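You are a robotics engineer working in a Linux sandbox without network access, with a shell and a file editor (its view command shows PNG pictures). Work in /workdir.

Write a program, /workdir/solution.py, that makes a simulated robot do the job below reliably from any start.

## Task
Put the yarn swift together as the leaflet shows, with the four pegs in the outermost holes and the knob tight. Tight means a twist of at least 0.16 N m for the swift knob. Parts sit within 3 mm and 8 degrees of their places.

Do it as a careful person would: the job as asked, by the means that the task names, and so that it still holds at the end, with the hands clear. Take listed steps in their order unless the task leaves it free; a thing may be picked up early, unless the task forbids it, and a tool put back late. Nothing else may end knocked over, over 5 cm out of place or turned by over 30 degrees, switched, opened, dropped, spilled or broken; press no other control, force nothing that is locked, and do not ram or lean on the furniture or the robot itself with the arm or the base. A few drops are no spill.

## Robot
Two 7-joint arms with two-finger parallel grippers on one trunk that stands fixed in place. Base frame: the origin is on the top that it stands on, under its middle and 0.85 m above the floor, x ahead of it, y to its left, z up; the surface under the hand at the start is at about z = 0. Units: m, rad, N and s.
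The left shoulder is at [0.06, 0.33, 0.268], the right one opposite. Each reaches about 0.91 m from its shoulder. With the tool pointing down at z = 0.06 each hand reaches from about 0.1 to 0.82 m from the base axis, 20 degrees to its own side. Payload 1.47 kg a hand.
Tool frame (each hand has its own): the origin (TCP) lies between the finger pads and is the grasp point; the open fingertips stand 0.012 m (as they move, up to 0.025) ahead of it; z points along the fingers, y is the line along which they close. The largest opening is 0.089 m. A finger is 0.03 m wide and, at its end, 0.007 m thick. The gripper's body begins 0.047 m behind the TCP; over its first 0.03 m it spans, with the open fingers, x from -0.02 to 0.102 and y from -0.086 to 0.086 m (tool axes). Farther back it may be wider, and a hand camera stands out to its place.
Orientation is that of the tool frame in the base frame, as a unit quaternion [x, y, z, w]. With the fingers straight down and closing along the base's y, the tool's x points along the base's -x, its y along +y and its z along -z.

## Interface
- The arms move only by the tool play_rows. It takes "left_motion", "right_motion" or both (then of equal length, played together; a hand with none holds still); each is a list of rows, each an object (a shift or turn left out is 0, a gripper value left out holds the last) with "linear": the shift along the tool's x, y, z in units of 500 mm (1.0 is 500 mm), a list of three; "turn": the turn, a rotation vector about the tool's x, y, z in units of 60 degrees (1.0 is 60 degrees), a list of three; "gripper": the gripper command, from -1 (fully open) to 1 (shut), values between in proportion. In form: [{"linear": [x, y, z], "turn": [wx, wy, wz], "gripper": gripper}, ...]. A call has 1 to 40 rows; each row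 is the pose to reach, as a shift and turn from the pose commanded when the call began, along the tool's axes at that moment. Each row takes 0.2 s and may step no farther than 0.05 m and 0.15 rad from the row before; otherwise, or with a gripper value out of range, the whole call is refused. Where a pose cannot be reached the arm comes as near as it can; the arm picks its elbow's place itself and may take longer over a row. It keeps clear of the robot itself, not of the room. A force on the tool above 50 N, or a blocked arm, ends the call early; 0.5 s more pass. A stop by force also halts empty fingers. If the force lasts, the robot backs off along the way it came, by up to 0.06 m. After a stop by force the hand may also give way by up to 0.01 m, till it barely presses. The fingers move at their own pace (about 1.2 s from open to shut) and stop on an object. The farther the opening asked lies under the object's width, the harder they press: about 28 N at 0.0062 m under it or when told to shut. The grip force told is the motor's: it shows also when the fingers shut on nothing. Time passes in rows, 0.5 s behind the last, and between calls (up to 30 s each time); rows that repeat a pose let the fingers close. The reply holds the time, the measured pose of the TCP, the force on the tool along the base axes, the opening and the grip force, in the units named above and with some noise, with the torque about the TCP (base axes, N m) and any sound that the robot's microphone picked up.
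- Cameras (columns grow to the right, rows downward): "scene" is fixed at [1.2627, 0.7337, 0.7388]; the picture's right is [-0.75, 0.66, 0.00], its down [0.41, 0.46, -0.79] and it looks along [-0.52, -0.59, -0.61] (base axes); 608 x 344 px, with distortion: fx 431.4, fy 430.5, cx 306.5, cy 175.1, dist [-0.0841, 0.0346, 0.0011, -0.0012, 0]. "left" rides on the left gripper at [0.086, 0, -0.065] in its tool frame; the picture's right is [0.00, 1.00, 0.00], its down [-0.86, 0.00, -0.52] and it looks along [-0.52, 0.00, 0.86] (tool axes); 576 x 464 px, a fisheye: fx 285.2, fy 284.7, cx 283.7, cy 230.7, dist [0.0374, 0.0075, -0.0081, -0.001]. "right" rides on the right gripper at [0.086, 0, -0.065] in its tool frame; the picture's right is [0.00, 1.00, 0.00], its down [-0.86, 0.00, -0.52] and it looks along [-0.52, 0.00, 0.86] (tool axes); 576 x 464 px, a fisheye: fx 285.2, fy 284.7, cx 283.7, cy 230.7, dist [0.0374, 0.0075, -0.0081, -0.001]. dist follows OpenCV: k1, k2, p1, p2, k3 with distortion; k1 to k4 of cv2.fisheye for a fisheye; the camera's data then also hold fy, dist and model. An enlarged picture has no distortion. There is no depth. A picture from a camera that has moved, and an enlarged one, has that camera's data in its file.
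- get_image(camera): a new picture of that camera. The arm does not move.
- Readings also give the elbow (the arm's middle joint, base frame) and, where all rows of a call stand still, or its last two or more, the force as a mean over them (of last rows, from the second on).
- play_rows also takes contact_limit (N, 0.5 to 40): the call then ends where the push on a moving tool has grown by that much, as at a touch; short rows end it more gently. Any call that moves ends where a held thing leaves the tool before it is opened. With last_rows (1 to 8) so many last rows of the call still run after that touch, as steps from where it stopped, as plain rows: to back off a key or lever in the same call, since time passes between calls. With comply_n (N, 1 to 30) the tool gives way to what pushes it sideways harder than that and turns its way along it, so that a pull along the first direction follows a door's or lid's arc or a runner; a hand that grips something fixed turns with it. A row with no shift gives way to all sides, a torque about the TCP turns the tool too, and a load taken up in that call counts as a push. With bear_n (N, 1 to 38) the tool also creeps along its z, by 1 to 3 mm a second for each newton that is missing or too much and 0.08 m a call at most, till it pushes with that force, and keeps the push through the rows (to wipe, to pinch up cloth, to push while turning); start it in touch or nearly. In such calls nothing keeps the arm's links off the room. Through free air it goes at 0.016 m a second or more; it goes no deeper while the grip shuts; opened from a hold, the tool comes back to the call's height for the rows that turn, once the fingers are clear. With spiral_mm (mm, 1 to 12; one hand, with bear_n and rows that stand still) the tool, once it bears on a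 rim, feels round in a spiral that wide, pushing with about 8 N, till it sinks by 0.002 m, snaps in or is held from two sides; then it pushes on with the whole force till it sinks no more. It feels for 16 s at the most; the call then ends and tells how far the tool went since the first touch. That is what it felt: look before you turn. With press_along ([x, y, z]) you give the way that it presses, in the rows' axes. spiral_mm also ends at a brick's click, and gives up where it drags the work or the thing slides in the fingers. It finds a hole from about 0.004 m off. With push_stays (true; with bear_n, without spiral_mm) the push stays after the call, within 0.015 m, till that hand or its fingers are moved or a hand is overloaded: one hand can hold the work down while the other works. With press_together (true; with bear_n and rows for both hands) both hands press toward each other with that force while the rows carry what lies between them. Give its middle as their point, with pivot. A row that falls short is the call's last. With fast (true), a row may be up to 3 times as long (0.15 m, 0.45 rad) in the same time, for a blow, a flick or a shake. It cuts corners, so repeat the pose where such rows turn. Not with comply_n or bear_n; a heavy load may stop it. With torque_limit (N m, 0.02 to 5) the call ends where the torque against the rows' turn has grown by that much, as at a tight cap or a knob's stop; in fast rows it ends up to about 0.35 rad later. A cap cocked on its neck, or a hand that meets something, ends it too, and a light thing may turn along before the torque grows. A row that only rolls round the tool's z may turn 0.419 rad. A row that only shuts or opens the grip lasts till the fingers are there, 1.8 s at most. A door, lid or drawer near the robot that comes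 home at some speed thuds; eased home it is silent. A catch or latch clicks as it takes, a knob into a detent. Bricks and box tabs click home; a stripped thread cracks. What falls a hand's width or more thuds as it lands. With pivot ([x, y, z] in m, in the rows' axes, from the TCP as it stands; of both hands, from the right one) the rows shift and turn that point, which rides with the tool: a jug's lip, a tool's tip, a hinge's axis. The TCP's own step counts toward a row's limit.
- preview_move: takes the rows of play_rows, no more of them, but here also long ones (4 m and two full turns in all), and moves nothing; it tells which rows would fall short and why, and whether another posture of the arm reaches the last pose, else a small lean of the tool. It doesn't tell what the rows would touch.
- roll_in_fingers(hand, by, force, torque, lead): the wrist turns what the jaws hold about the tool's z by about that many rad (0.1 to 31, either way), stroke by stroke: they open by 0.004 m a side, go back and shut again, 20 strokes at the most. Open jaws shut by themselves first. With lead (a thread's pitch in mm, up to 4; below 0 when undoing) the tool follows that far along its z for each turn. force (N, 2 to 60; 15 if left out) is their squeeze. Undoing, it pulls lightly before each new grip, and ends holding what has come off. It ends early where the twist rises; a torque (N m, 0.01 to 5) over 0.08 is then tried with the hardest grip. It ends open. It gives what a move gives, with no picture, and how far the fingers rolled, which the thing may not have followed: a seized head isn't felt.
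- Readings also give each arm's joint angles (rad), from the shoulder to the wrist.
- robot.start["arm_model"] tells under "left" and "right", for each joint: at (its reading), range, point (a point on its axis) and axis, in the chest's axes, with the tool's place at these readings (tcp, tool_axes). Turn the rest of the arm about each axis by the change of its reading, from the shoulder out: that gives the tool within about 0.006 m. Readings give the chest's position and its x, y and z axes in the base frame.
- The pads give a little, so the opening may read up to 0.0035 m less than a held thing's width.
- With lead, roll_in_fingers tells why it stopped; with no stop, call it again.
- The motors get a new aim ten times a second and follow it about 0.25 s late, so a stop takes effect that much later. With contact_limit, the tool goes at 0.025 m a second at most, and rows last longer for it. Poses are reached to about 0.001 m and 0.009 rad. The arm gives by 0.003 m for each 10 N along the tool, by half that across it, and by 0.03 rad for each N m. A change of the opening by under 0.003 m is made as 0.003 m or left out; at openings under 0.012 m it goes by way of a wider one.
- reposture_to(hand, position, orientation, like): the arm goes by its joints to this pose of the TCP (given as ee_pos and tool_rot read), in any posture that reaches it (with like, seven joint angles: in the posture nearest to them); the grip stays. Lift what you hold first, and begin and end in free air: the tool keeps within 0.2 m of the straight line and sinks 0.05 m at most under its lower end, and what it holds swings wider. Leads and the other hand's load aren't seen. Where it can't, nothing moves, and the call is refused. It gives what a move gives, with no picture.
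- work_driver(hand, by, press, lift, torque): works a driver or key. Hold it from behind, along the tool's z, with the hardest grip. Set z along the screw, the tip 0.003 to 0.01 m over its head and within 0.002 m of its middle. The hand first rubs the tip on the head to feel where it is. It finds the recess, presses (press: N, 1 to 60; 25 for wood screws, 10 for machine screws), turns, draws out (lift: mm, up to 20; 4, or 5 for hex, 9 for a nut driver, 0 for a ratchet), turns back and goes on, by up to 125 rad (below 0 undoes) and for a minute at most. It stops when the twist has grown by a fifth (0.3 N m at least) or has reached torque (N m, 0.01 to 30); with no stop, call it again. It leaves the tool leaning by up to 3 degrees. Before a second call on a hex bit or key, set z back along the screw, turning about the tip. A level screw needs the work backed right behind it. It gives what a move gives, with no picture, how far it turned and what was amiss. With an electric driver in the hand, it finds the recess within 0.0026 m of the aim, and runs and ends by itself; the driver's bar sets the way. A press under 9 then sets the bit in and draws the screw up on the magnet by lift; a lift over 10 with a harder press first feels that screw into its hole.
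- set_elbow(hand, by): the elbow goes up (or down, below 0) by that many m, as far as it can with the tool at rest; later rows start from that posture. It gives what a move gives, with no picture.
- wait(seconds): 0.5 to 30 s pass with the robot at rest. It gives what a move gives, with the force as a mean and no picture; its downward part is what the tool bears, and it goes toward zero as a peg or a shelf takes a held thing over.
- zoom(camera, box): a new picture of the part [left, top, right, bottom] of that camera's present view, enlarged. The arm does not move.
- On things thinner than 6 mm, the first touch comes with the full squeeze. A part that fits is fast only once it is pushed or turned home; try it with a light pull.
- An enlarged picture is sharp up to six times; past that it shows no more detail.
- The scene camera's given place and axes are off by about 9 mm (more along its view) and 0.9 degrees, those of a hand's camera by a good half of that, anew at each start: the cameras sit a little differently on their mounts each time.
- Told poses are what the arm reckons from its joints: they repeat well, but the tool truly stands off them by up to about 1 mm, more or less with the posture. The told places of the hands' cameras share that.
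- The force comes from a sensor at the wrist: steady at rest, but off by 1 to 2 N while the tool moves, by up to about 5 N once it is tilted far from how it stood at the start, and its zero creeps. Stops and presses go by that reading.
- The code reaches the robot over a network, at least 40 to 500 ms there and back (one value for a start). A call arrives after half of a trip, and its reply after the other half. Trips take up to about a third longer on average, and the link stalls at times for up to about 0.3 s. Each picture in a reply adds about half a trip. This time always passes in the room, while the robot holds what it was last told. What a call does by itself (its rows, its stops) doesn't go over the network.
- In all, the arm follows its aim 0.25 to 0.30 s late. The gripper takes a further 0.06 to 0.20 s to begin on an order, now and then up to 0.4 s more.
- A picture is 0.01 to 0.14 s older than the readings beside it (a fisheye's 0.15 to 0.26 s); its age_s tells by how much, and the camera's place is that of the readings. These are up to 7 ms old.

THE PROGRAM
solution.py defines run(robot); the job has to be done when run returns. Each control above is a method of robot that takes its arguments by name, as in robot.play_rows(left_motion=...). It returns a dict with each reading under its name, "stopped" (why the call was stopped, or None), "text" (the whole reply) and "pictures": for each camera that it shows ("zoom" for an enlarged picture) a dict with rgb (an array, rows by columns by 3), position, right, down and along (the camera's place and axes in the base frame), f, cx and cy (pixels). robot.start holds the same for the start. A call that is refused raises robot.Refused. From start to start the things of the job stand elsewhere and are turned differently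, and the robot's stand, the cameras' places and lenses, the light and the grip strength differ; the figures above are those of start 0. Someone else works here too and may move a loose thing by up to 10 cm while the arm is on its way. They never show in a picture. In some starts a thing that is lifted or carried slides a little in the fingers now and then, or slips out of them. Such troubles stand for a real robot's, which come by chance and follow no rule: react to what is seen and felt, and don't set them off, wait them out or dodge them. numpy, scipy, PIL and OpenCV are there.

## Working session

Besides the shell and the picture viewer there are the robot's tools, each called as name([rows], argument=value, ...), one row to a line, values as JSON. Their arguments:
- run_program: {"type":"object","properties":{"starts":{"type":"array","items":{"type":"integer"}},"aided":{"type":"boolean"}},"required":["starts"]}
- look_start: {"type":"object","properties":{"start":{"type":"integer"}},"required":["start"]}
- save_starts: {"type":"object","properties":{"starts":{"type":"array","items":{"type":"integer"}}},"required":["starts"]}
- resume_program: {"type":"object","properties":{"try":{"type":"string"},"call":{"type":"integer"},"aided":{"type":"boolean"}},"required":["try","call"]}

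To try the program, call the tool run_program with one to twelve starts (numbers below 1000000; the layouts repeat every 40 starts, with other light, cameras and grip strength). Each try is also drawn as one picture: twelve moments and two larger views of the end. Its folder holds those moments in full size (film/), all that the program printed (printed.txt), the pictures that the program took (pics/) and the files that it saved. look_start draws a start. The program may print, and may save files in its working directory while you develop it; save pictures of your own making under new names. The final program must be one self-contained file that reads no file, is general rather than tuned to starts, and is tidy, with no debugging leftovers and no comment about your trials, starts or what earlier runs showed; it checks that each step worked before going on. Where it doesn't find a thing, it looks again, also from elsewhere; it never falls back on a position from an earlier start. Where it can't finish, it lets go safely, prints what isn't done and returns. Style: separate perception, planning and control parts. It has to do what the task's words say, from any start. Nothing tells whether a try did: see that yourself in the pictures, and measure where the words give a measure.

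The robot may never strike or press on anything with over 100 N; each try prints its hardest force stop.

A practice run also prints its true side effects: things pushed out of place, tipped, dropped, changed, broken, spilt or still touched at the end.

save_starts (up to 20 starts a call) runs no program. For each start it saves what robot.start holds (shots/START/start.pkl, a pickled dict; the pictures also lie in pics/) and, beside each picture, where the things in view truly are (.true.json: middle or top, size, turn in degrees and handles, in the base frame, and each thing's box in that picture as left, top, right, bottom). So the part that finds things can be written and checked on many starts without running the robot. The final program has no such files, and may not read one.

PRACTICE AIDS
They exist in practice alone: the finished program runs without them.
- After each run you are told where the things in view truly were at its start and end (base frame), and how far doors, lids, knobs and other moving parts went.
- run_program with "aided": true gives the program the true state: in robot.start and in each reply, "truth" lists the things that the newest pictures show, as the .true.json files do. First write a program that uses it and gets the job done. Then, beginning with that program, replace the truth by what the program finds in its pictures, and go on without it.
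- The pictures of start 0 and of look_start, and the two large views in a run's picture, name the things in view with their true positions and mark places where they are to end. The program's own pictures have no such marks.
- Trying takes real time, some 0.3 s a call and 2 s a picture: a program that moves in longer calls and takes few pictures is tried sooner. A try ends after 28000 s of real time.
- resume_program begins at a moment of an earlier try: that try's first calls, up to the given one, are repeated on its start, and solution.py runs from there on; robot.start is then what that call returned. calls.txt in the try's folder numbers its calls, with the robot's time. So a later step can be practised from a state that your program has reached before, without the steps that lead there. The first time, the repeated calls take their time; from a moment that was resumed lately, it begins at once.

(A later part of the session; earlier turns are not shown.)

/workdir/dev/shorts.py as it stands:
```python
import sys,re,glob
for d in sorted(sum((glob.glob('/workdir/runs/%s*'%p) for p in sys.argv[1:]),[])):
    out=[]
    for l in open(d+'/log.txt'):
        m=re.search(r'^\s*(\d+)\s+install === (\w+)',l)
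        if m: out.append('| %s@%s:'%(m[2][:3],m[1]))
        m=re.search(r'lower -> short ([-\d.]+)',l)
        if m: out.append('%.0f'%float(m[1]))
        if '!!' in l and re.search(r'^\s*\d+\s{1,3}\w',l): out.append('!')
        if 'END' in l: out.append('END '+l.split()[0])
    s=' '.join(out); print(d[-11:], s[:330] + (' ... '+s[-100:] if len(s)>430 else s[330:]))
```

```bash
cd /workdir && cat src/g_job.py
```

```text
# ======================================================================================
# Control: taking, fitting and tightening
# ======================================================================================

TIGHT = 0.25                # N m; well over the 0.16 that is asked for
ATTEMPTS = 10


class Fitter:
    """The single steps of the job, each with its checks."""

    def __init__(self, crew):
        self.crew, self.scene, self.planner = crew, crew.scene, crew.planner

    def pick(self, thing, seat):
        return self.planner.pick(thing, seat, self.crew.joints(), self.crew.bias())

    def hover(self, thing, choose):
        """Takes an open hand to just short of the grasp that choose() gives; returns it and the grasp as seen there."""
        kind, searched = thing.kind, False
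        for _ in range(5):
            reach = choose()
            if reach is None:
                raise Trouble(f'no hand can get at the {kind.name}')
            if not self.crew.hands[reach.side].calibrated:
                self.crew.go_and_see(origin(thing.pose), 0.3, sides=[reach.side])
            hand = self.crew.travel(Reach(reach.side, backed_off(reach.tool, HOVER), reach.posture))
            hand.grip(approach_opening(kind))
            hand.rest()
            before, found = thing.pose, settle_pose(kind, self.crew.watch(hand, thing), thing.pose, 0.003)
            if found.good or found.support > FAIR_SUPPORT and length(origin(found.pose) - origin(before)) < 0.0025:
                thing.pose = found.pose
            elif not searched or found.support < 0.3 and not found.hidden:
                self.crew.search(thing)
                searched = True
                continue
            grasp = following(reach.tool, kind, before, thing.pose)
            change = inverse(reach.tool) @ grasp
            if length(origin(change)) < 0.005 and length(rotation_vector(change)) < 0.08:
                return hand, self.planner.clear_of_ground(thing, grasp[None])[0]
        raise Trouble(f'the {kind.name} was not seen well enough to take it')

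    def approach(self, thing, choose):
        """Brings open fingers round the thing and returns that hand."""
        kind, doubted = thing.kind, np.full(3, np.inf)
        for _ in range(3):
            hand, grasp = self.hover(thing, choose)
            hand.line_up(backed_off(grasp, 0.055 if kind is PEG else 0.035), tolerance=0.0006)
            hand.slide(grasp, 0.002, contact_limit=6)
            if length(origin(hand.tool) - origin(grasp)) > 0.003:
                self.planner.shunned[hand.side].append(hand.joints)
            else:
                spread = [0.001, 0.001, 0.0003 if kind is PEG else 0.001, 0.01, 0.01, min(kind.turn_doubt, 0.05)]
                found = self.crew.measure(hand, thing, spread, hand.near(thing))
                if found.support > FAIR_SUPPORT or found.hidden or length(origin(thing.pose) - doubted) < 0.002:
                    return hand
                doubted = origin(thing.pose)
            hand.move(backed_off(grasp, HOVER))
        raise Trouble(f'the fingers did not get round the {kind.name}')

    def take(self, thing, seat):
        """Picks the thing up so that it can be brought to its seat, and returns the hand that holds it."""
        hand = self.approach(thing, lambda: self.pick(thing, seat))
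        hand.grip(0.0)
        if abs(hand.opening - thing.kind.width) > 0.003:
            hand.grip(approach_opening(thing.kind))
            hand.move(backed_off(hand.tool, HOVER))
            raise Trouble(f'the fingers did not close on the {thing.kind.name}')
        lift = LIFT + self.scene.threaded(thing)
        hand.thing, hand.hold = thing, pinched(inverse(hand.tool) @ thing.pose)
        hand.source = hand.tool @ hand.hold, lift, hand.joints
        hand.move(shifted(hand.tool, lift * Z), 0.01)
        hand.rest()
        self.crew.measure_hold(hand)
        return hand

    def turn_cross(self, angle):
        """Leads the cross round on the spindle between loose fingers."""
        self.crew.check_swift()
        reach = self.planner.turning_grasp(angle, self.crew.joints(), self.crew.bias())
        hand = self.crew.travel(reach and Reach(reach.side, backed_off(reach.tool, HOVER), reach.posture))
        hand.grip(approach_opening(LOWER_ARM) + 0.008)
        if not hand.slide(reach.tool, 0.002, contact_limit=4):
            hand.grip(release_opening(LOWER_ARM))
            arc = turned_about(hand.tool, origin(self.scene.of(FOOT)[0].pose), np.linspace(0, angle, 31)[1:])
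            hand.play(arc, contact_limit=6)
            for part in self.scene.cross():
                part.pose = hand.tool @ inverse(reach.tool) @ part.pose
        hand.draw_back()
        self.crew.check_swift()

    def fetch(self, thing, seat):
        """Takes the thing; where no one grasp brings it to its seat, it is first laid elsewhere or uncovered."""
        for _ in range(3):
            if self.pick(thing, seat):
                break
            problem = self.planner, thing, seat, self.crew.joints(), self.crew.bias()
            if spare := thing.kind in (WASHER, KNOB) and spare_seat(*problem):
                self.put(self.take(thing, spare), spare)
                self.crew.search(thing)
            elif angle := freeing_turn(*problem):
                self.turn_cross(angle)
            else:
                break
        return self.take(thing, seat)

    def sight(self, hand, seat, places):
        """Measures the hold and the seat from a new place over it; returns the tool pose that seats the part, or None."""
        thing, kind = hand.thing, hand.thing.kind
        reach = self.planner.put(thing, seat, hand.side, hand.joints, hand.hold)
        if reach is None:
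            raise Trouble(f'the {kind.name} cannot be brought to its place as it is held')
        self.crew.travel(self.planner.lookout(reach, thing, seat, hand.field_of_view(), hand.spheres(), places))
        places.append(origin(hand.tool))
        hand.rest()
        seen = self.crew.measure_hold(hand) and self.measure_seat(hand, seat)
        return seating_tool(kind, seat, hand.hold, hand.tool) if seen else None

    def measure_seat(self, hand, seat):
        """Brings the place of the seat up to date; False if it is not there."""
        crew, base = self.crew, seat.base
        if base.kind is FOOT:
            found = crew.measure(hand, base, [0.002, 0.002, 0.001, 0, 0, 0])
            there = found.support > FAIR_SUPPORT or found.hidden
            return there and (not seat.across or crew.measure_cross(hand, seat.across))
        if base.kind in ARMS:
            if not crew.measure_cross(hand, base):
                return False
            end = corners([0.13, -0.025, 0.01], [0.21, 0.025, 0.01]) * [np.sign(seat.offset[0]), 1, 1]
            crew.measure(hand, base, [0.001, 0.001, 0.001, 0.002, 0.005, 0.005], place(base.pose, end))
        return True

    def lower(self, hand, height, limit):
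        """Goes down till the tool is at that height or bears on something, and tells how far short it is."""
        step, before = limit / 6000, np.inf
        while height + 0.001 < hand.tool[2, 3] < before - 0.0007:
            before = hand.tool[2, 3]
            hand.slide(shifted(hand.tool, -min(before - height, 40 * step) * Z), step, contact_limit=limit)
        return hand.tool[2, 3] - height

    def is_held_sideways(self, hand):
        """Whether a small step to either side meets resistance, as it does with the spindle in the held part."""
        middle, ends = hand.tool, []
        for way in (1, -1):
            if not hand.slide(shifted(middle, way * 0.003 * axis(middle, 1)), 0.0003, contact_limit=3):
                return False
            ends.append(origin(hand.tool))
        hand.slide(pose(np.mean(ends, axis=0), axes(middle)))
        return True

    def poise(self, hand, seat, seated):
        """Lines the underside of the held part up just over the way to its seat."""
        underside = origin(hand.hold @ pose(-hand.thing.kind.height / 2 * Z))
        hand.line_up(shifted(seated, (seat.depth + 0.004) * Z), underside)
        hand.rest()

    def sinks_home(self, hand, seat, seated):
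        """Lowers the held part as far as it goes; True if it can then be let go."""
        short = self.lower(hand, seated[2, 3] + seat.short, 3.0 if hand.thing.kind is PEG else 7.0)
        return short < seat.slack and (not seat.shallow or self.is_held_sideways(hand))

    def thread_on(self, hand, seat, seated):
        """Lets the held part down the spindle, feeling round wherever it sticks; True once it can be let go."""
        self.poise(hand, seat, seated)
        for turn in (0, 0, 0.02, -0.02, 0.045, -0.045) if seat.across else (0, 0, 0):
            if self.sinks_home(hand, seat, seated):
                return True
            aim, = turned_about(at_height(seated, hand.tool[2, 3] + 0.001), origin(seat.pose), [turn])
            hand.slide(aim, 0.001, contact_limit=5)
            hand.spiral()
        return self.sinks_home(hand, seat, seated)

    def plug_in(self, hand, seat, trials):
        """Tries the held peg lightly at one tool pose after another, since a firm press would tip the swift."""
        for trial in trials:
            self.poise(hand, seat, trial)
            if self.sinks_home(hand, seat, trial):
                return True
            hand.move(at_height(hand.tool, trial[2, 3] + seat.depth + 0.004), 0.005)
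        return False

    def put(self, hand, seat):
        """Sets the held part on its seat, lets go and draws back; a part that will not go there is put back."""
        thing, places = hand.thing, []
        for radius, count in ((0.0016, 2), (0.0016, 6), (0.003, 8)):
            seated = self.sight(hand, seat, places)
            if seated is None:
                continue
            hand.move(at_height(seated, hand.tool[2, 3]))
            trials = [seated, *round_about(seated, radius, count)]
            if self.plug_in(hand, seat, trials) if thing.kind is PEG else self.thread_on(hand, seat, seated):
                hand.release()
                thing.pose = pose(origin(seat.pose), axes(seated @ hand.hold))
                hand.draw_back()
                return
            hand.move(at_height(hand.tool, seated[2, 3] + seat.depth + 0.012), 0.005)
        self.put_back(hand)
        raise Trouble(f'the {thing.kind.name} did not go in')

    def put_back(self, hand):
        """Sets the held part down where it was taken, or else on what lies under it."""
        source, lift, posture = hand.source
        tool = source @ inverse(hand.hold)
        with contextlib.suppress(Trouble):
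            self.crew.travel(Reach(hand.side, shifted(tool, lift * Z), posture))
            hand.line_up(shifted(tool, lift * Z))
        self.lower(hand, tool[2, 3], 5.0)
        hand.release()
        self.planner.shunned[hand.side].append(posture)
        hand.draw_back()

    def find_on_seat(self, hand, thing, seat):
        """Looks for the thing on and over its seat, and keeps its pose if it is there."""
        hull = thing.hull()
        found = fit_seated(self.crew.watch(hand, thing, np.concatenate([hull, hull + seat.depth * Z])), thing, seat.depth)
        if found.good:
            thing.pose = found.pose
        return found.good

    def take_stock(self, thing, seat):
        """Finds a loose thing anew after a step has failed."""
        if length(level(origin(thing.pose) - origin(seat.pose))) < 0.02:
            thing.pose = seat.pose
            if self.find_on_seat(self.crew.go_and_see(origin(thing.pose), 0.2, subject=thing), thing, seat):
                return
        self.crew.search(thing, [seat.pose])

    def install(self, thing, seat):
        """Brings the thing to its seat, starting over where a step fails."""
        for postures in self.planner.shunned.values():
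            postures.clear()
        for attempt in range(ATTEMPTS):
            try:
                if self.crew.holder(thing) and attempt % 2 == 0:
                    self.put_back(self.crew.holder(thing))
                if attempt and not self.crew.holder(thing):
                    self.take_stock(thing, seat)
                    self.crew.check_swift()
                    if seat.bears(thing):
                        return
                hand = self.crew.holder(thing) or self.fetch(thing, seat)
                self.put(hand, seat)
                if self.find_on_seat(hand, thing, seat) and seat.bears(thing):
                    thing.pose = at_height(thing.pose, seat.pose[2, 3])
                    return
            except (Trouble, Slipped) as trouble:
                print(f'Trying again: {trouble}.')
        raise Impossible(f'the {thing.kind.name} could not be put in its place')

    def screw_down(self, knob):
        """Turns the knob till the twist is reached; True if it then sits on the washer, else it is eased off again."""
        foot, = self.scene.of(FOOT)
        home = foot.pose[2, 3] + CROSS_BOTTOM + ARM_HEIGHT + WASHER_HEIGHT + KNOB_HEIGHT / 2
        hand = self.approach(knob, lambda: self.planner.screwing_grasp(knob, self.crew.joints(), self.crew.bias()))
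        hold, tight = inverse(hand.tool) @ knob.pose, False
        for _ in range(6):
            tight = 'torque asked' in (hand.roll(31, TIGHT) or '')
            hand.rest()
            knob.pose = pose(origin(hand.tool @ hold))
            self.crew.measure(hand, knob, [0.0015, 0.0015, 0.0015, 0, 0, 0.2])
            if tight:
                break
            hand.move(pose(origin(knob.pose), spin(Z, bearing(axis(hand.tool, 1)) - np.pi / 2)) @ inverse(holds(KNOB)[0]))
        down = knob.pose[2, 3] < home + 0.004
        if tight and not down:
            hand.roll(-7, 2 * TIGHT)
            hand.grip(approach_opening(KNOB))
        hand.draw_back()
        return tight and down

    def tighten(self, knob):
        for _ in range(3):
            try:
                if self.screw_down(knob):
                    return
            except Trouble as trouble:
                print(f'Trying again: {trouble}.')
        raise Impossible('the knob did not get tight')


# ======================================================================================
# The job
# ======================================================================================

class Job:
    def __init__(self, robot):
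        self.crew = Crew(robot)
        self.fitter = Fitter(self.crew)
        self.scene, self.planner = self.crew.scene, self.crew.planner
        self.left_to_do = ['lower washer', 'lower arm', 'upper arm', 'upper washer', 'knob'] + 4 * ['peg']

    def step(self, thing, seat):
        self.fitter.install(thing, seat)
        self.scene.fitted.append(thing)
        if thing.kind is KNOB:
            self.fitter.tighten(thing)
        self.left_to_do.pop(0)

    def clear_the_way(self, cross, steps):
        """Moves those things to a free place that the cross would cover; each step is a thing and its seat."""
        for thing, seat in steps:
            ahead = self.planner.supposing([other for other in self.scene.things if other.kind not in ARMS] + cross)
            joints, bias = self.crew.joints(), self.crew.bias()
            then, now = (p.best_grasps(thing, joints, bias, 1)[1].min(initial=np.inf) for p in (ahead, self.planner))
            spare = then > now + 6 and spare_seat(self.planner, thing, seat, joints, bias, cross)
            if spare:
                self.fitter.install(thing, spare)

    def fit_pegs(self, arms):
        """Fills the far holes first, so that no peg stands in the arm's way to the next one."""
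        shoulder = self.planner.arms[self.crew.working].shoulder
        pegs, seats = (sorted(group, key=lambda item: -length(origin(item.pose) - shoulder))
                       for group in (self.scene.of(PEG), peg_seats(arms)))
        while pegs:
            doable = ((peg, seat) for seat in seats for peg in pegs if self.fitter.pick(peg, seat))
            peg, seat = next(doable, (pegs[0], seats[0]))
            self.step(peg, seat)
            pegs.remove(peg)
            seats.remove(seat)

    def do(self):
        crew, scene = self.crew, self.scene
        for hand in crew.hands.values():
            hand.calibrate()
        crew.survey()
        (foot,), (knob,), (lower,), (upper,) = (scene.of(kind) for kind in (FOOT, KNOB, *ARMS))
        first, second = sorted(scene.of(WASHER), key=lambda washer: length(origin(washer.pose) - origin(foot.pose)))
        self.step(first, spindle_seat(foot, WASHER, HUB_TOP))
        later = [second, knob, *scene.of(PEG)]
        angle = cross_angle(self.planner, foot, [lower, upper], later, crew.joints(), crew.bias())
        on_top = [(second, spindle_seat(foot, WASHER, CROSS_BOTTOM + ARM_HEIGHT)), (knob, knob_seat(foot))]
        self.clear_the_way(laid_cross(foot, angle), on_top)
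        self.step(lower, lower_arm_seat(foot, angle))
        self.step(upper, upper_arm_seat(foot, lower))
        for thing, seat in on_top:
            self.step(thing, seat)
        with contextlib.suppress(Trouble):
            crew.check_swift()
        self.fit_pegs([lower, upper])

    def withdraw(self):
        """Leaves the hands empty and clear of the work."""
        for hand in self.crew.hands.values():
            with contextlib.suppress(Trouble, Slipped):
                if hand.thing:
                    self.fitter.put_back(hand)
            with contextlib.suppress(Trouble, Slipped):
                if hand.tool[2, 3] < 0.24:
                    hand.slide(self.planner.raised(hand.side, hand.tool, hand.joints, 0.26)[0])


def run(robot):
    job = Job(robot)
    try:
        job.do()
    except (Impossible, Trouble) as reason:
        print(f'Stopped, since {reason}. Not done: {", ".join(job.left_to_do)}.')
    job.withdraw()
```

run_program(starts=[41,42,44,45,48,46], aided=true)

```text
start 41: the program ran to its end; ended at 668 s after 337 calls; force stops 0; side effects: none; picture: runs/024_start41/film.png
truly, at the start (base frame, m): swift arm middle [0.75, 0.282, 0.019], turned 180.0 degrees; swift arm middle [0.55, 0.34, 0.019], turned -180.0 degrees; nylon washer middle [0.745, 0.157, 0.014], turned 180.0 degrees; nylon washer middle [0.42, 0.134, 0.014], turned -111.0 degrees; swift peg middle [0.875, 0.187, 0.071], turned 180.0 degrees; swift peg middle [0.805, 0.187, 0.071], turned 180.0 degrees; swift peg middle [0.495, 0.187, 0.071], turned 180.0 degrees; swift peg middle [0.425, 0.187, 0.071], turned 180.0 degrees; swift knob middle [0.36, 0.134, 0.021], turned 130.0 degrees; eyelet press lever middle [0.17, 0.055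, 0.299], turned to -0.0 degrees (shut 0.0, open 50.0); label printer print button middle [0.345, -0.19, 0.07], slid to -0.0 (shut 0.0, open 0.002); label printer power switch middle [0.44, -0.19, 0.073], turned to -7.0 degrees (shut -7.0, open 7.0); label printer lid middle [0.39, -0.266, 0.095], turned to -0.0 degrees (shut 0.0, open 100.0); eyelet press ram middle [0.17, 0.03, 0.109], slid to -0.0 (shut 0.0, open 0.022); label printer middle [0.39, -0.205, 0.034], turned -180.0 degrees; parcel scale tare button middle [0.555, -0.164, 0.019], slid to -0.0 (shut 0.0, open 0.002)
truly, at the end (base frame, m): swift arm middle [0.65, 0.187, 0.074], turned -150.0 degrees; swift arm middle [0.65, 0.187, 0.074], turned 120.0 degrees; nylon washer middle [0.65, 0.187, 0.059], turned 158.0 degrees; nylon washer middle [0.65, 0.187, 0.089], turned -117.0 degrees; swift peg middle [0.807, 0.276, 0.123], turned 178.0 degrees; swift peg middle [0.739, 0.031, 0.123], turned 120.0 degrees; swift peg middle [0.561, 0.343, 0.123], turned -168.0 degrees; swift peg middle [0.494, 0.097, 0.124], turned 150.0 degrees; swift knob middle [0.65, 0.187, 0.106], turned -172.0 degrees; label printer lid middle [0.39, -0.266, 0.095], turned to -0.0 degrees (shut 0.0, open 100.0); swift foot middle [0.65, 0.187, 0.058], turned 180.0 degrees; label printer plug middle [0.23, -0.399, 0.12], turned -180.0 degrees; swift kit board middle [0.65, 0.242, 0.016], turned 180.0 degrees; eyelet press lever middle [0.17, 0.055, 0.299], turned to -0.0 degrees (shut 0.0, open 50.0); label printer power switch middle [0.44, -0.19, 0.073], turned to -7.0 degrees (shut -7.0, open 7.0); label printer print button middle [0.345, -0.19, 0.07], slid to -0.0 (shut 0.0, open 0.002)
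truly, parts that move: eyelet press lever turns from 0 (shut) to 50 (open) degrees: -0 at the start, -0 to -0 on the way, -0 at the end; label printer print button slides from 0 (shut) to 2 (open) mm: -0 at the start, -0 to -0 on the way, -0 at the end; label printer power switch turns from -7 (shut) to 7 (open) degrees: -7 at the start, -7 to -7 on the way, -7 at the end; label printer lid turns from 0 (shut) to 100 (open) degrees: -0 at the start, -0 to -0 on the way, -0 at the end; eyelet press ram slides from 0 (shut) to 22 (open) mm: -0 at the start, -0 to -0 on the way, -0 at the end; parcel scale tare button slides from 0 (shut) to 2 (open) mm: -0 at the start, -0 to -0 on the way, -0 at the end; work table second drawer slides from 0 (shut) to 296 (open) mm: 0 at the start, 0 to 0 on the way, 0 at the end; work table third drawer slides from 0 (shut) to 296 (open) mm: 0 at the start, 0 to 0 on the way, 0 at the end

start 42: the program ran to its end; ended at 699 s after 323 calls; force stops 0; side effects: none; picture: runs/024_start42/film.png
truly, at the start (base frame, m): swift arm middle [0.75, 0.282, 0.019], turned 180.0 degrees; swift arm middle [0.55, 0.34, 0.019], turned -180.0 degrees; nylon washer middle [0.745, 0.157, 0.014], turned 180.0 degrees; nylon washer middle [0.395, 0.114, 0.013], turned -2.0 degrees; swift peg middle [0.875, 0.187, 0.071], turned 180.0 degrees; swift peg middle [0.805, 0.187, 0.071], turned 180.0 degrees; swift peg middle [0.495, 0.187, 0.071], turned 180.0 degrees; swift peg middle [0.425, 0.187, 0.071], turned 180.0 degrees; swift knob middle [0.542, 0.227, 0.021], turned -116.0 degrees; eyelet press lever middle [0.17, 0.055, 0.299], turned to -0.0 degrees (shut 0.0, open 50.0); label printer print button middle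 [0.345, -0.19, 0.07], slid to -0.0 (shut 0.0, open 0.002); label printer power switch middle [0.44, -0.19, 0.073], turned to -7.0 degrees (shut -7.0, open 7.0); label printer lid middle [0.39, -0.266, 0.095], turned to -0.0 degrees (shut 0.0, open 100.0); label printer middle [0.39, -0.205, 0.034], turned -180.0 degrees; eyelet press ram middle [0.17, 0.03, 0.109], slid to -0.0 (shut 0.0, open 0.022); parcel scale tare button middle [0.555, -0.164, 0.019], slid to -0.0 (shut 0.0, open 0.002)
truly, at the end (base frame, m): swift arm middle [0.65, 0.187, 0.074], turned -143.0 degrees; swift arm middle [0.649, 0.187, 0.074], turned 127.0 degrees; nylon washer middle [0.649, 0.187, 0.089], turned 83.0 degrees; swift peg middle [0.759, 0.044, 0.123], turned 133.0 degrees; swift peg middle [0.793, 0.297, 0.123], turned -164.0 degrees; swift peg middle [0.507, 0.078, 0.124], turned -106.0 degrees; swift peg middle [0.54, 0.331, 0.123], turned 177.0 degrees; swift knob middle [0.649, 0.187, 0.106], turned -145.0 degrees; label printer lid middle [0.39, -0.266, 0.095], turned to -0.0 degrees (shut 0.0, open 100.0); swift kit board middle [0.65, 0.242, 0.016], turned 180.0 degrees; swift foot middle [0.649, 0.187, 0.058], turned 180.0 degrees; label printer plug middle [0.23, -0.399, 0.12], turned -180.0 degrees; label printer power switch middle [0.44, -0.19, 0.073], turned to -7.0 degrees (shut -7.0, open 7.0); label printer print button middle [0.345, -0.19, 0.07], slid to -0.0 (shut 0.0, open 0.002); label printer middle [0.39, -0.205, 0.034], turned -180.0 degrees; label printer cord middle [0.286, -0.369, 0.022]
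truly, parts that move: eyelet press lever turns from 0 (shut) to 50 (open) degrees: -0 at the start, -0 to -0 on the way, -0 at the end; label printer print button slides from 0 (shut) to 2 (open) mm: -0 at the start, -0 to -0 on the way, -0 at the end; label printer power switch turns from -7 (shut) to 7 (open) degrees: -7 at the start, -7 to -7 on the way, -7 at the end; label printer lid turns from 0 (shut) to 100 (open) degrees: -0 at the start, -0 to -0 on the way, -0 at the end; eyelet press ram slides from 0 (shut) to 22 (open) mm: -0 at the start, -0 to -0 on the way, -0 at the end; parcel scale tare button slides from 0 (shut) to 2 (open) mm: -0 at the start, -0 to -0 on the way, -0 at the end; work table second drawer slides from 0 (shut) to 296 (open) mm: 0 at the start, 0 to 0 on the way, 0 at the end; work table third drawer slides from 0 (shut) to 296 (open) mm: 0 at the start, 0 to 0 on the way, 0 at the end

start 44: the program ran to its end; ended at 700 s after 327 calls; force stops 0; side effects: none; picture: runs/024_start44/film.png
truly, at the start (base frame, m): swift arm middle [0.19, -0.235, 0.019], turned -45.0 degrees; swift arm middle [0.29, -0.417, 0.019], turned -45.0 degrees; nylon washer middle [0.281, -0.15, 0.014], turned -45.0 degrees; nylon washer middle [0.177, -0.423, 0.005], turned -126.0 degrees; swift peg middle [0.168, -0.079, 0.071], turned -45.0 degrees; swift peg middle [0.218, -0.129, 0.071], turned -45.0 degrees; swift peg middle [0.437, -0.348, 0.071], turned -45.0 degrees; swift peg middle [0.486, -0.397, 0.071], turned -45.0 degrees; swift knob middle [0.381, -0.329, 0.021], turned -56.0 degrees; parcel scale tare button middle [0.643, -0.057, 0.019], slid to -0.0 (shut 0.0, open 0.002); parcel scale middle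 [0.665, 0.042, 0.009], turned -45.0 degrees; yarn swift leaflet middle [0.45, 0.253, 0.133], turned -45.0 degrees; swift foot middle [0.327, -0.238, 0.058], turned -45.0 degrees; label printer power switch middle [0.742, -0.12, 0.073], turned to -7.0 degrees (shut -7.0, open 7.0); swift kit board middle [0.288, -0.277, 0.016], turned -45.0 degrees; eyelet press lever middle [0.76, -0.485, 0.299], turned to -0.0 degrees (shut 0.0, open 50.0)
truly, at the end (base frame, m): swift arm middle [0.328, -0.238, 0.074], turned -8.0 degrees; swift arm middle [0.327, -0.238, 0.074], turned 82.0 degrees; nylon washer middle [0.328, -0.238, 0.059], turned -8.0 degrees; nylon washer middle [0.327, -0.238, 0.089], turned -104.0 degrees; swift peg middle [0.304, -0.417, 0.123], turned -160.0 degrees; swift peg middle [0.149, -0.214, 0.123], turned 17.0 degrees; swift peg middle [0.351, -0.06, 0.123], turned -14.0 degrees; swift peg middle [0.506, -0.262, 0.124], turned -58.0 degrees; swift knob middle [0.327, -0.238, 0.106], turned -11.0 degrees; swift foot middle [0.327, -0.238, 0.058], turned -45.0 degrees; swift kit board middle [0.289, -0.277, 0.016], turned -45.0 degrees; yarn swift leaflet middle [0.45, 0.253, 0.133], turned -45.0 degrees; knitting machine needle ring middle [0.115, 0.555, 0.181], turned to -0.0 degrees (shut 0.0, open 360.0); work table second drawer middle [0.127, -0.233, -0.146], slid to 0.0 (shut 0.0, open 0.296); knitting machine middle [0.143, 0.519, 0.128], turned -45.0 degrees
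truly, parts that move: parcel scale tare button slides from 0 (shut) to 2 (open) mm: -0 at the start, -0 to -0 on the way, -0 at the end; label printer power switch turns from -7 (shut) to 7 (open) degrees: -7 at the start, -7 to -7 on the way, -7 at the end; eyelet press lever turns from 0 (shut) to 50 (open) degrees: -0 at the start, -0 to -0 on the way, -0 at the end; work table second drawer slides from 0 (shut) to 296 (open) mm: 0 at the start, 0 to 0 on the way, 0 at the end; eyelet press ram slides from 0 (shut) to 22 (open) mm: -0 at the start, -0 to -0 on the way, -0 at the end; label printer print button slides from 0 (shut) to 2 (open) mm: -0 at the start, -0 to -0 on the way, -0 at the end; work table third drawer slides from 0 (shut) to 296 (open) mm: 0 at the start, 0 to 0 on the way, 0 at the end; knitting machine needle ring turns from 0 (shut) to 360 (open) degrees: -0 at the start, -0 to -0 on the way, -0 at the end

start 45: the program ran to its end; ended at 44 s after 37 calls; force stops 0; side effects: none; picture: runs/024_start45/film.png
truly, at the start (base frame, m): swift arm middle [0.75, 0.282, 0.019], turned -180.0 degrees; swift arm middle [0.55, 0.34, 0.019], turned -180.0 degrees; nylon washer middle [0.745, 0.157, 0.014], turned 180.0 degrees; nylon washer middle [0.604, 0.427, 0.005], turned -72.0 degrees; swift peg middle [0.875, 0.187, 0.071], turned 180.0 degrees; swift peg middle [0.805, 0.187, 0.071], turned 180.0 degrees; swift peg middle [0.495, 0.187, 0.071], turned 180.0 degrees; swift peg middle [0.425, 0.187, 0.071], turned 180.0 degrees; swift knob middle [0.43, 0.145, 0.021], turned 174.0 degrees; eyelet press lever middle [0.17, 0.055, 0.299], turned to -0.0 degrees (shut 0.0, open 50.0); label printer power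 switch middle [0.44, -0.19, 0.073], turned to -7.0 degrees (shut -7.0, open 7.0); label printer print button middle [0.345, -0.19, 0.07], slid to -0.0 (shut 0.0, open 0.002); label printer lid middle [0.39, -0.266, 0.095], turned to -0.0 degrees (shut 0.0, open 100.0); eyelet press ram middle [0.17, 0.03, 0.109], slid to -0.0 (shut 0.0, open 0.022); label printer middle [0.39, -0.205, 0.034], turned -180.0 degrees; parcel scale tare button middle [0.555, -0.164, 0.019], slid to -0.0 (shut 0.0, open 0.002)
truly, at the end (base frame, m): swift arm middle [0.75, 0.282, 0.019], turned -180.0 degrees; swift arm middle [0.55, 0.34, 0.019], turned -180.0 degrees; nylon washer middle [0.744, 0.157, 0.014], turned -175.0 degrees; nylon washer middle [0.604, 0.427, 0.005], turned -72.0 degrees; swift peg middle [0.875, 0.187, 0.071], turned -180.0 degrees; swift peg middle [0.805, 0.187, 0.071], turned -180.0 degrees; swift peg middle [0.495, 0.187, 0.071], turned -180.0 degrees; swift peg middle [0.425, 0.187, 0.071], turned -180.0 degrees; swift knob middle [0.43, 0.145, 0.021], turned 174.0 degrees; swift foot middle [0.65, 0.187, 0.058], turned -180.0 degrees; swift kit board middle [0.65, 0.242, 0.016], turned -180.0 degrees; eyelet press lever middle [0.17, 0.055, 0.299], turned to -0.0 degrees (shut 0.0, open 50.0); label printer power switch middle [0.44, -0.19, 0.073], turned to -7.0 degrees (shut -7.0, open 7.0); label printer print button middle [0.345, -0.19, 0.07], slid to -0.0 (shut 0.0, open 0.002); label printer lid middle [0.39, -0.266, 0.095], turned to -0.0 degrees (shut 0.0, open 100.0); eyelet press ram middle [0.17, 0.03, 0.109], slid to -0.0 (shut 0.0, open 0.022)
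truly, parts that move: eyelet press lever turns from 0 (shut) to 50 (open) degrees: -0 at the start, -0 to -0 on the way, -0 at the end; label printer power switch turns from -7 (shut) to 7 (open) degrees: -7 at the start, -7 to -7 on the way, -7 at the end; label printer print button slides from 0 (shut) to 2 (open) mm: -0 at the start, -0 to -0 on the way, -0 at the end; label printer lid turns from 0 (shut) to 100 (open) degrees: -0 at the start, -0 to -0 on the way, -0 at the end; eyelet press ram slides from 0 (shut) to 22 (open) mm: -0 at the start, -0 to -0 on the way, -0 at the end; parcel scale tare button slides from 0 (shut) to 2 (open) mm: -0 at the start, -0 to -0 on the way, -0 at the end
Trying again: the part slipped out of the fingers.
ter.install(thing, seat)
    ~~~~~~~~~~~~~~~~~~~^^^^^^^^^^^^^
  File "solution.py", line 2251, in g
    try: r = f(self, *a, **k)
             ~^^^^^^^^^^^^^^^
  File "solution.py", line 2081, in install
    self.take_stock(thing, seat)
    ~~~~~~~~~~~~~~~^^^^^^^^^^^^^
  File "solution.py", line 2070, in take_stock
    self.crew.search(thing, [seat.pose])
    ~~~~~~~~~~~~~~~~^^^^^^^^^^^^^^^^^^^^
  File "solution.py", line 2249, in g
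    if before: log(name, before(self, *a, **k))
                         ~~~~~~^^^^^^^^^^^^^^^
TypeError: <lambda>() takes 2 positional arguments but 3 were given

start 48: the program ran to its end; ended at 768 s after 330 calls; force stops 0; side effects: none; picture: runs/024_start48/film.png
truly, at the start (base frame, m): swift arm middle [0.75, 0.282, 0.019], turned 180.0 degrees; swift arm middle [0.55, 0.34, 0.019], turned 180.0 degrees; nylon washer middle [0.741, 0.213, 0.014], turned 76.0 degrees; nylon washer middle [0.512, 0.13, 0.014], turned -146.0 degrees; swift peg middle [0.875, 0.187, 0.071], turned 180.0 degrees; swift peg middle [0.805, 0.187, 0.071], turned 180.0 degrees; swift peg middle [0.495, 0.187, 0.071], turned 180.0 degrees; swift peg middle [0.425, 0.187, 0.071], turned 180.0 degrees; swift knob middle [0.417, 0.107, 0.016], turned 40.0 degrees; eyelet press lever middle [0.17, 0.055, 0.299], turned to -0.0 degrees (shut 0.0, open 50.0); label printer power switch middle [0.44, -0.19, 0.073], turned to -7.0 degrees (shut -7.0, open 7.0); label printer print button middle [0.345, -0.19, 0.07], slid to -0.0 (shut 0.0, open 0.002); eyelet press ram middle [0.17, 0.03, 0.109], slid to -0.0 (shut 0.0, open 0.022); label printer lid middle [0.39, -0.266, 0.095], turned to -0.0 degrees (shut 0.0, open 100.0); label printer middle [0.39, -0.205, 0.034], turned -180.0 degrees; parcel scale tare button middle [0.555, -0.164, 0.019], slid to -0.0 (shut 0.0, open 0.002)
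truly, at the end (base frame, m): swift arm middle [0.65, 0.187, 0.074], turned 158.0 degrees; swift arm middle [0.65, 0.187, 0.074], turned -112.0 degrees; nylon washer middle [0.65, 0.187, 0.089], turned -146.0 degrees; swift peg middle [0.816, 0.118, 0.124], turned 162.0 degrees; swift peg middle [0.718, 0.353, 0.123], turned 179.0 degrees; swift peg middle [0.581, 0.02, 0.123], turned -77.0 degrees; swift peg middle [0.484, 0.255, 0.123], turned 179.0 degrees; swift knob middle [0.65, 0.187, 0.106], turned 98.0 degrees; label printer lid middle [0.39, -0.266, 0.095], turned to -0.0 degrees (shut 0.0, open 100.0); swift foot middle [0.65, 0.187, 0.058], turned 180.0 degrees; label printer plug middle [0.23, -0.399, 0.12], turned -180.0 degrees; swift kit board middle [0.65, 0.242, 0.016], turned 180.0 degrees; label printer power switch middle [0.44, -0.19, 0.073], turned to -7.0 degrees (shut -7.0, open 7.0); label printer print button middle [0.345, -0.19, 0.07], slid to -0.0 (shut 0.0, open 0.002); label printer middle [0.39, -0.205, 0.034], turned -180.0 degrees; label printer cord middle [0.286, -0.369, 0.022]
truly, parts that move: eyelet press lever turns from 0 (shut) to 50 (open) degrees: -0 at the start, -0 to -0 on the way, -0 at the end; label printer power switch turns from -7 (shut) to 7 (open) degrees: -7 at the start, -7 to -7 on the way, -7 at the end; label printer print button slides from 0 (shut) to 2 (open) mm: -0 at the start, -0 to -0 on the way, -0 at the end; eyelet press ram slides from 0 (shut) to 22 (open) mm: -0 at the start, -0 to -0 on the way, -0 at the end; label printer lid turns from 0 (shut) to 100 (open) degrees: -0 at the start, -0 to -0 on the way, -0 at the end; parcel scale tare button slides from 0 (shut) to 2 (open) mm: -0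 at the start, -0 to -0 on the way, -0 at the end

start 46: the program ran to its end; ended at 276 s after 152 calls; force stops 0; side effects: none; picture: runs/024_start46/film.png
truly, at the start (base frame, m): swift arm middle [0.19, -0.235, 0.019], turned -45.0 degrees; swift arm middle [0.29, -0.417, 0.019], turned -45.0 degrees; nylon washer middle [0.281, -0.15, 0.014], turned -45.0 degrees; nylon washer middle [0.461, -0.286, 0.014], turned 121.0 degrees; swift peg middle [0.168, -0.079, 0.071], turned -45.0 degrees; swift peg middle [0.218, -0.129, 0.071], turned -45.0 degrees; swift peg middle [0.437, -0.348, 0.071], turned -45.0 degrees; swift peg middle [0.486, -0.397, 0.071], turned -45.0 degrees; swift knob middle [0.419, -0.462, 0.021], turned 102.0 degrees; swift foot middle [0.327, -0.238, 0.058], turned -45.0 degrees; swift kit board middle [0.288, -0.277, 0.016], turned -45.0 degrees; yarn swift leaflet middle [0.442, 0.256, 0.133], turned -47.0 degrees; eyelet press lever middle [0.76, -0.485, 0.299], turned to -0.0 degrees (shut 0.0, open 50.0); parcel scale tare button middle [0.643, -0.057, 0.019], slid to -0.0 (shut 0.0, open 0.002); parcel scale middle [0.665, 0.042, 0.009], turned -45.0 degrees; label printer power switch middle [0.742, -0.12, 0.073], turned to -7.0 degrees (shut -7.0, open 7.0)
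truly, at the end (base frame, m): swift arm middle [0.328, -0.238, 0.074], turned -68.0 degrees; swift arm middle [0.328, -0.238, 0.074], turned 22.0 degrees; nylon washer middle [0.328, -0.238, 0.059], turned -9.0 degrees; nylon washer middle [0.461, -0.285, 0.014], turned 122.0 degrees; swift peg middle [0.168, -0.079, 0.071], turned -45.0 degrees; swift peg middle [0.218, -0.129, 0.071], turned -45.0 degrees; swift peg middle [0.437, -0.348, 0.071], turned -45.0 degrees; swift peg middle [0.486, -0.397, 0.071], turned -45.0 degrees; swift knob middle [0.419, -0.462, 0.021], turned 102.0 degrees; swift foot middle [0.327, -0.238, 0.058], turned -45.0 degrees; swift kit board middle [0.288, -0.277, 0.016], turned -45.0 degrees; yarn swift leaflet middle [0.442, 0.256, 0.133], turned -47.0 degrees; label printer power switch middle [0.742, -0.12, 0.073], turned to -7.0 degrees (shut -7.0, open 7.0); label printer print button middle [0.81, -0.187, 0.07], slid to -0.0 (shut 0.0, open 0.002); eyelet press ram middle [0.778, -0.467, 0.109], slid to -0.0 (shut 0.0, open 0.022); label printer middle [0.788, -0.145, 0.034], turned -45.0 degrees
truly, parts that move: eyelet press lever turns from 0 (shut) to 50 (open) degrees: -0 at the start, -0 to -0 on the way, -0 at the end; parcel scale tare button slides from 0 (shut) to 2 (open) mm: -0 at the start, -0 to -0 on the way, -0 at the end; label printer power switch turns from -7 (shut) to 7 (open) degrees: -7 at the start, -7 to -7 on the way, -7 at the end; work table second drawer slides from 0 (shut) to 296 (open) mm: 0 at the start, 0 to 0 on the way, 0 at the end; work table third drawer slides from 0 (shut) to 296 (open) mm: 0 at the start, 0 to 0 on the way, 0 at the end; knitting machine needle ring turns from 0 (shut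) to 360 (open) degrees: -0 at the start, -0 to -0 on the way, -0 at the end; eyelet press ram slides from 0 (shut) to 22 (open) mm: -0 at the start, -0 to -0 on the way, -0 at the end; label printer print button slides from 0 (shut) to 2 (open) mm: -0 at the start, -0 to -0 on the way, -0 at the end
Trying again: the arm did not get there: stopped (right hand): the arm was blocked; the commanded pose is now the measured one.
Trying again: reposture_to was refused: it found no way there; nothing moved.
Trying again: reposture_to was refused: it found no way there; nothing moved.
ter.install(thing, seat)
    ~~~~~~~~~~~~~~~~~~~^^^^^^^^^^^^^
  File "solution.py", line 2251, in g
    try: r = f(self, *a, **k)
             ~^^^^^^^^^^^^^^^
  File "solution.py", line 2081, in install
    self.take_stock(thing, seat)
    ~~~~~~~~~~~~~~~^^^^^^^^^^^^^
  File "solution.py", line 2070, in take_stock
    self.crew.search(thing, [seat.pose])
    ~~~~~~~~~~~~~~~~^^^^^^^^^^^^^^^^^^^^
  File "solution.py", line 2249, in g
    if before: log(name, before(self, *a, **k))
                         ~~~~~~^^^^^^^^^^^^^^^
TypeError: <lambda>() takes 2 positional arguments but 3 were given
```

```bash
cd /workdir && cat dev/hook.py && python3 dev/shorts.py 024
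```

```text
import pickle, time as _time, traceback, functools
np.set_printoptions(precision=2, suppress=True, linewidth=220)
_LOG = open('log.txt', 'w'); _S = dict(t=0, pic=0, truth=None, depth=0, rec=[], fits=[], t0=_time.time())
def log(*a): print('%5.0f' % _S['t'] + ' ' * (1 + _S['depth']), *a, file=_LOG, flush=True)
def _d(T): return '(%.1f %.1f %.1f)' % tuple(origin(T) * 1000) + ' yaw %.1f tilt %.1f' % (np.degrees(bearing(axis(T, 0))), np.degrees(angle_between(axis(T, 2), Z)))
def _t(T): return '(%.0f %.0f %.0f)' % tuple(origin(T) * 1000) + ' yaw %.0f lean %.0f' % (np.degrees(bearing(axis(T, 1))) - 90, np.degrees(np.arcsin(axis(T, 0)[2])))
_call = Link.call
def call(self, name, **a):
    _t0 = _time.time()
    try: r = _call(self, name, **a)
    except Exception as e: log('REFUSED', name, e); raise
    _S['t'] = r.get('time', _S['t']); _u = _S.setdefault('use', {}).setdefault(name, [0, 0]); _u[0] += 1; _u[1] += _time.time() - _t0
    if r.get('truth'): _S['truth'] = r['truth']
    if r.get('pictures'): _S['pic'] += 1
    if name in ('play_rows', 'reposture_to', 'roll_in_fingers'):
        h = a.get('hand') or [k for k in a if k.endswith('_motion')][0][:-7]
        extra = ' | '.join(x for x in r['text'].split('\n') if not x.startswith(('left', 'right', 'time', 'chest', 'hardest', 'stops so', 'stopped')))
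        if r['stopped'] or extra or 'contact_limit' in a or 'bear_n' in a or name != 'play_rows':
            dq = ' dq %.2f' % np.abs(np.array(a['like']) - r[h + '_joint angles']).max() if 'like' in a else ''
            log(' .', name[:4], h[0], r[h + '_ee_pos'], 'F', r[h + '_contact_force'], 'w', r[h + '_width'], dq, (r['stopped'] or '')[:60], extra[:200])
    return r
Link.call = call
_view = Hand.view
def view(self, points=None):
    v = _view(self, points); v.index = _S['pic']; v.tool = self.tool; v.opening = self.opening; return v
Hand.view = view
_NAMES = {id(k.shape): k.name for k in (FOOT, WASHER, KNOB, PEG, *ARMS)}; _NAMES.update({id(STANDING_PEG): 'speg', id(FELT): 'felt', id(OPEN_FINGERS): 'fingers'})
_TRUE = {'foot': 'swift foot', 'washer': 'nylon washer', 'knob': 'swift knob', 'peg': 'swift peg', 'speg': 'swift peg', LOWER_ARM.name: 'swift arm', UPPER_ARM.name: 'swift arm'}
def _err(name, T):
    t = _S['truth']; t = t['things'] if isinstance(t, dict) else t or []
    c = [np.array(x['centre']) - (0.049 * Z if name == 'foot' else 0) for x in t if x['name'] == _TRUE.get(name)]
    return 'err %s' % (min((origin(T) - p for p in c), key=length) * 1000).round(1) if c else ''
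_fit = fit
def fit(views, shape, guess, spread, along=AXES, search=True):
    r = _fit(views, shape, guess, spread, along, search); name = _NAMES.get(id(shape), 'other')
    if name != 'other':
        log(' f%d p%s' % (len(_S['fits']), getattr(views[0], 'index', '?')), name[-10:], 'sup %.2f' % r.support + ' HIDDEN' * r.hidden, _d(r.pose), 'd', ((origin(r.pose) - origin(guess)) * 1000).round(1), _err(name, r.pose))
        _S['fits'].append(dict(name=name, guess=guess, spread=spread, along=along, pose=r.pose, support=r.support, views=[
            dict(index=getattr(v, 'index', 0), pose=v.pose, focal=v.focal, centre=v.centre, model=v.model, dist=v.dist, tool=getattr(v, 'tool', None), opening=getattr(v, 'opening', None),
                 clear=cv2.imencode('.png', v.clear.astype('u1'))[1]) for v in views]))
    return r
def _wrap(cls, name, before=None, after=None):
    f = getattr(cls, name)
    @functools.wraps(f)
    def g(self, *a, **k):
        if before: log(name, before(self, *a, **k))
        _S['depth'] += 1
        try: r = f(self, *a, **k)
        except Exception as e: _S['depth'] -= 1; log(name, '!!', type(e).__name__, e); raise
        _S['depth'] -= 1
        if after: log(name, '->', after(self, r, *a, **k))
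        return r
    setattr(cls, name, g)
_R = lambda r: r and '%s %s cost %.1f q %s' % (r.side[0], _t(r.tool), r.cost, r.posture)
_wrap(Fitter, 'install', lambda s, t, seat: '=== %s %s' % (t.kind.name, _d(t.pose)))
_wrap(Fitter, 'tighten', lambda s, t: '===')
_wrap(Crew, 'search', lambda s, t: t.kind.name, lambda s, r, t: _d(t.pose))
_wrap(Fitter, 'pick', None, lambda s, r, *a: _R(r))
_wrap(Planner, 'put', None, lambda s, r, *a: _R(r))
_wrap(Planner, 'parking', None, lambda s, r, *a: _R(r))
_wrap(Planner, 'route', None, lambda s, r, tool, q, goal, *a: 'cost %.1f %s to %s' % (r.cost, 'z %.2f/%.2f' % (r.rise.tool[2, 3], r.over.tool[2, 3]) if r.over else 'straight', _t(goal.tool)))
_wrap(Crew, 'measure_hold', None, lambda s, r, h: 'hold %s pitch %.1f' % (origin(h.hold) * 1000, np.degrees(np.arcsin(axis(h.hold, 2)[0]))))
_wrap(Hand, 'line_up', None, lambda s, r, target, point=np.zeros(3), **k: (origin(s.tool @ pose(point)) - origin(target @ pose(point))) * 1000)
_wrap(Fitter, 'lower', None, lambda s, r, *a: 'short %.1f' % (r * 1000))
_wrap(Fitter, 'find_on_seat', None, lambda s, r, h, t, seat: '%s %s %s' % (r, seat.bears(t), (origin(t.pose) - origin(seat.pose)) * 1000))
_wrap(Fitter, 'put_back', lambda s, h: '')
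_wrap(Crew, 'check_swift', lambda s: '')
_wrap(Crew, 'survey', None, lambda s, r: '; '.join(t.kind.name[-6:] + _d(t.pose) for t in s.scene.things))
_wrap(Planner, 'sidestep', None, lambda s, r, *a: _R(r))
_wrap(Fitter, 'is_held_sideways', None, lambda s, r, h: r); _wrap(Fitter, 'turn_cross', lambda s, a: a); _wrap(Planner, 'lookout', None, lambda s, r, reach, *a: r and (origin(r.tool) - origin(reach.tool)) * 1000)
_wrap(Fitter, 'hover'); _wrap(Fitter, 'take'); _wrap(Fitter, 'put')
_run = run
def run(robot):
    try: _run(robot)
    except Exception: log(traceback.format_exc()); print(traceback.format_exc()[-600:])
    finally:
        pickle.dump(_S['fits'], open('fits.pkl', 'wb')); log('END real %.0f s, %d pictures' % (_time.time() - _S['t0'], _S['pic']), {k: (v[0], round(v[1])) for k, v in _S.get('use', {}).items()}, 'cpu %.0f' % _time.process_time())
024_start41 | was@21: 0 | arm@74: -0 | arm@139: -1 | was@181: -0 | kno@228: 2 | peg@474: 0 | peg@517: -0 | peg@570: -1 | peg@619: -1 END 668
024_start42 | was@10: -0 | arm@72: -0 | arm@142: 0 | was@187: -0 | kno@248: 2 | peg@494: -0 | peg@546: -0 | peg@589: -1 | peg@644: 0 END 698
024_start44 | was@28: -1 | arm@77: 0 | arm@146: -0 | was@202: -0 | kno@258: 2 | peg@490: -0 | peg@536: 0 | peg@589: 0 | peg@642: -0 END 700
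024_start45 | was@10: ! ! END 44
024_start46 | was@30: 0 | arm@81: ! -0 | arm@168: 0 | was@222: ! ! 0 ! END 276
024_start48 | was@13: 1 | arm@88: 0 | arm@170: 0 | was@221: 1 | kno@286: 2 | peg@531: -0 | peg@589: -0 | peg@645: 0 | peg@703: 0 END 768
```

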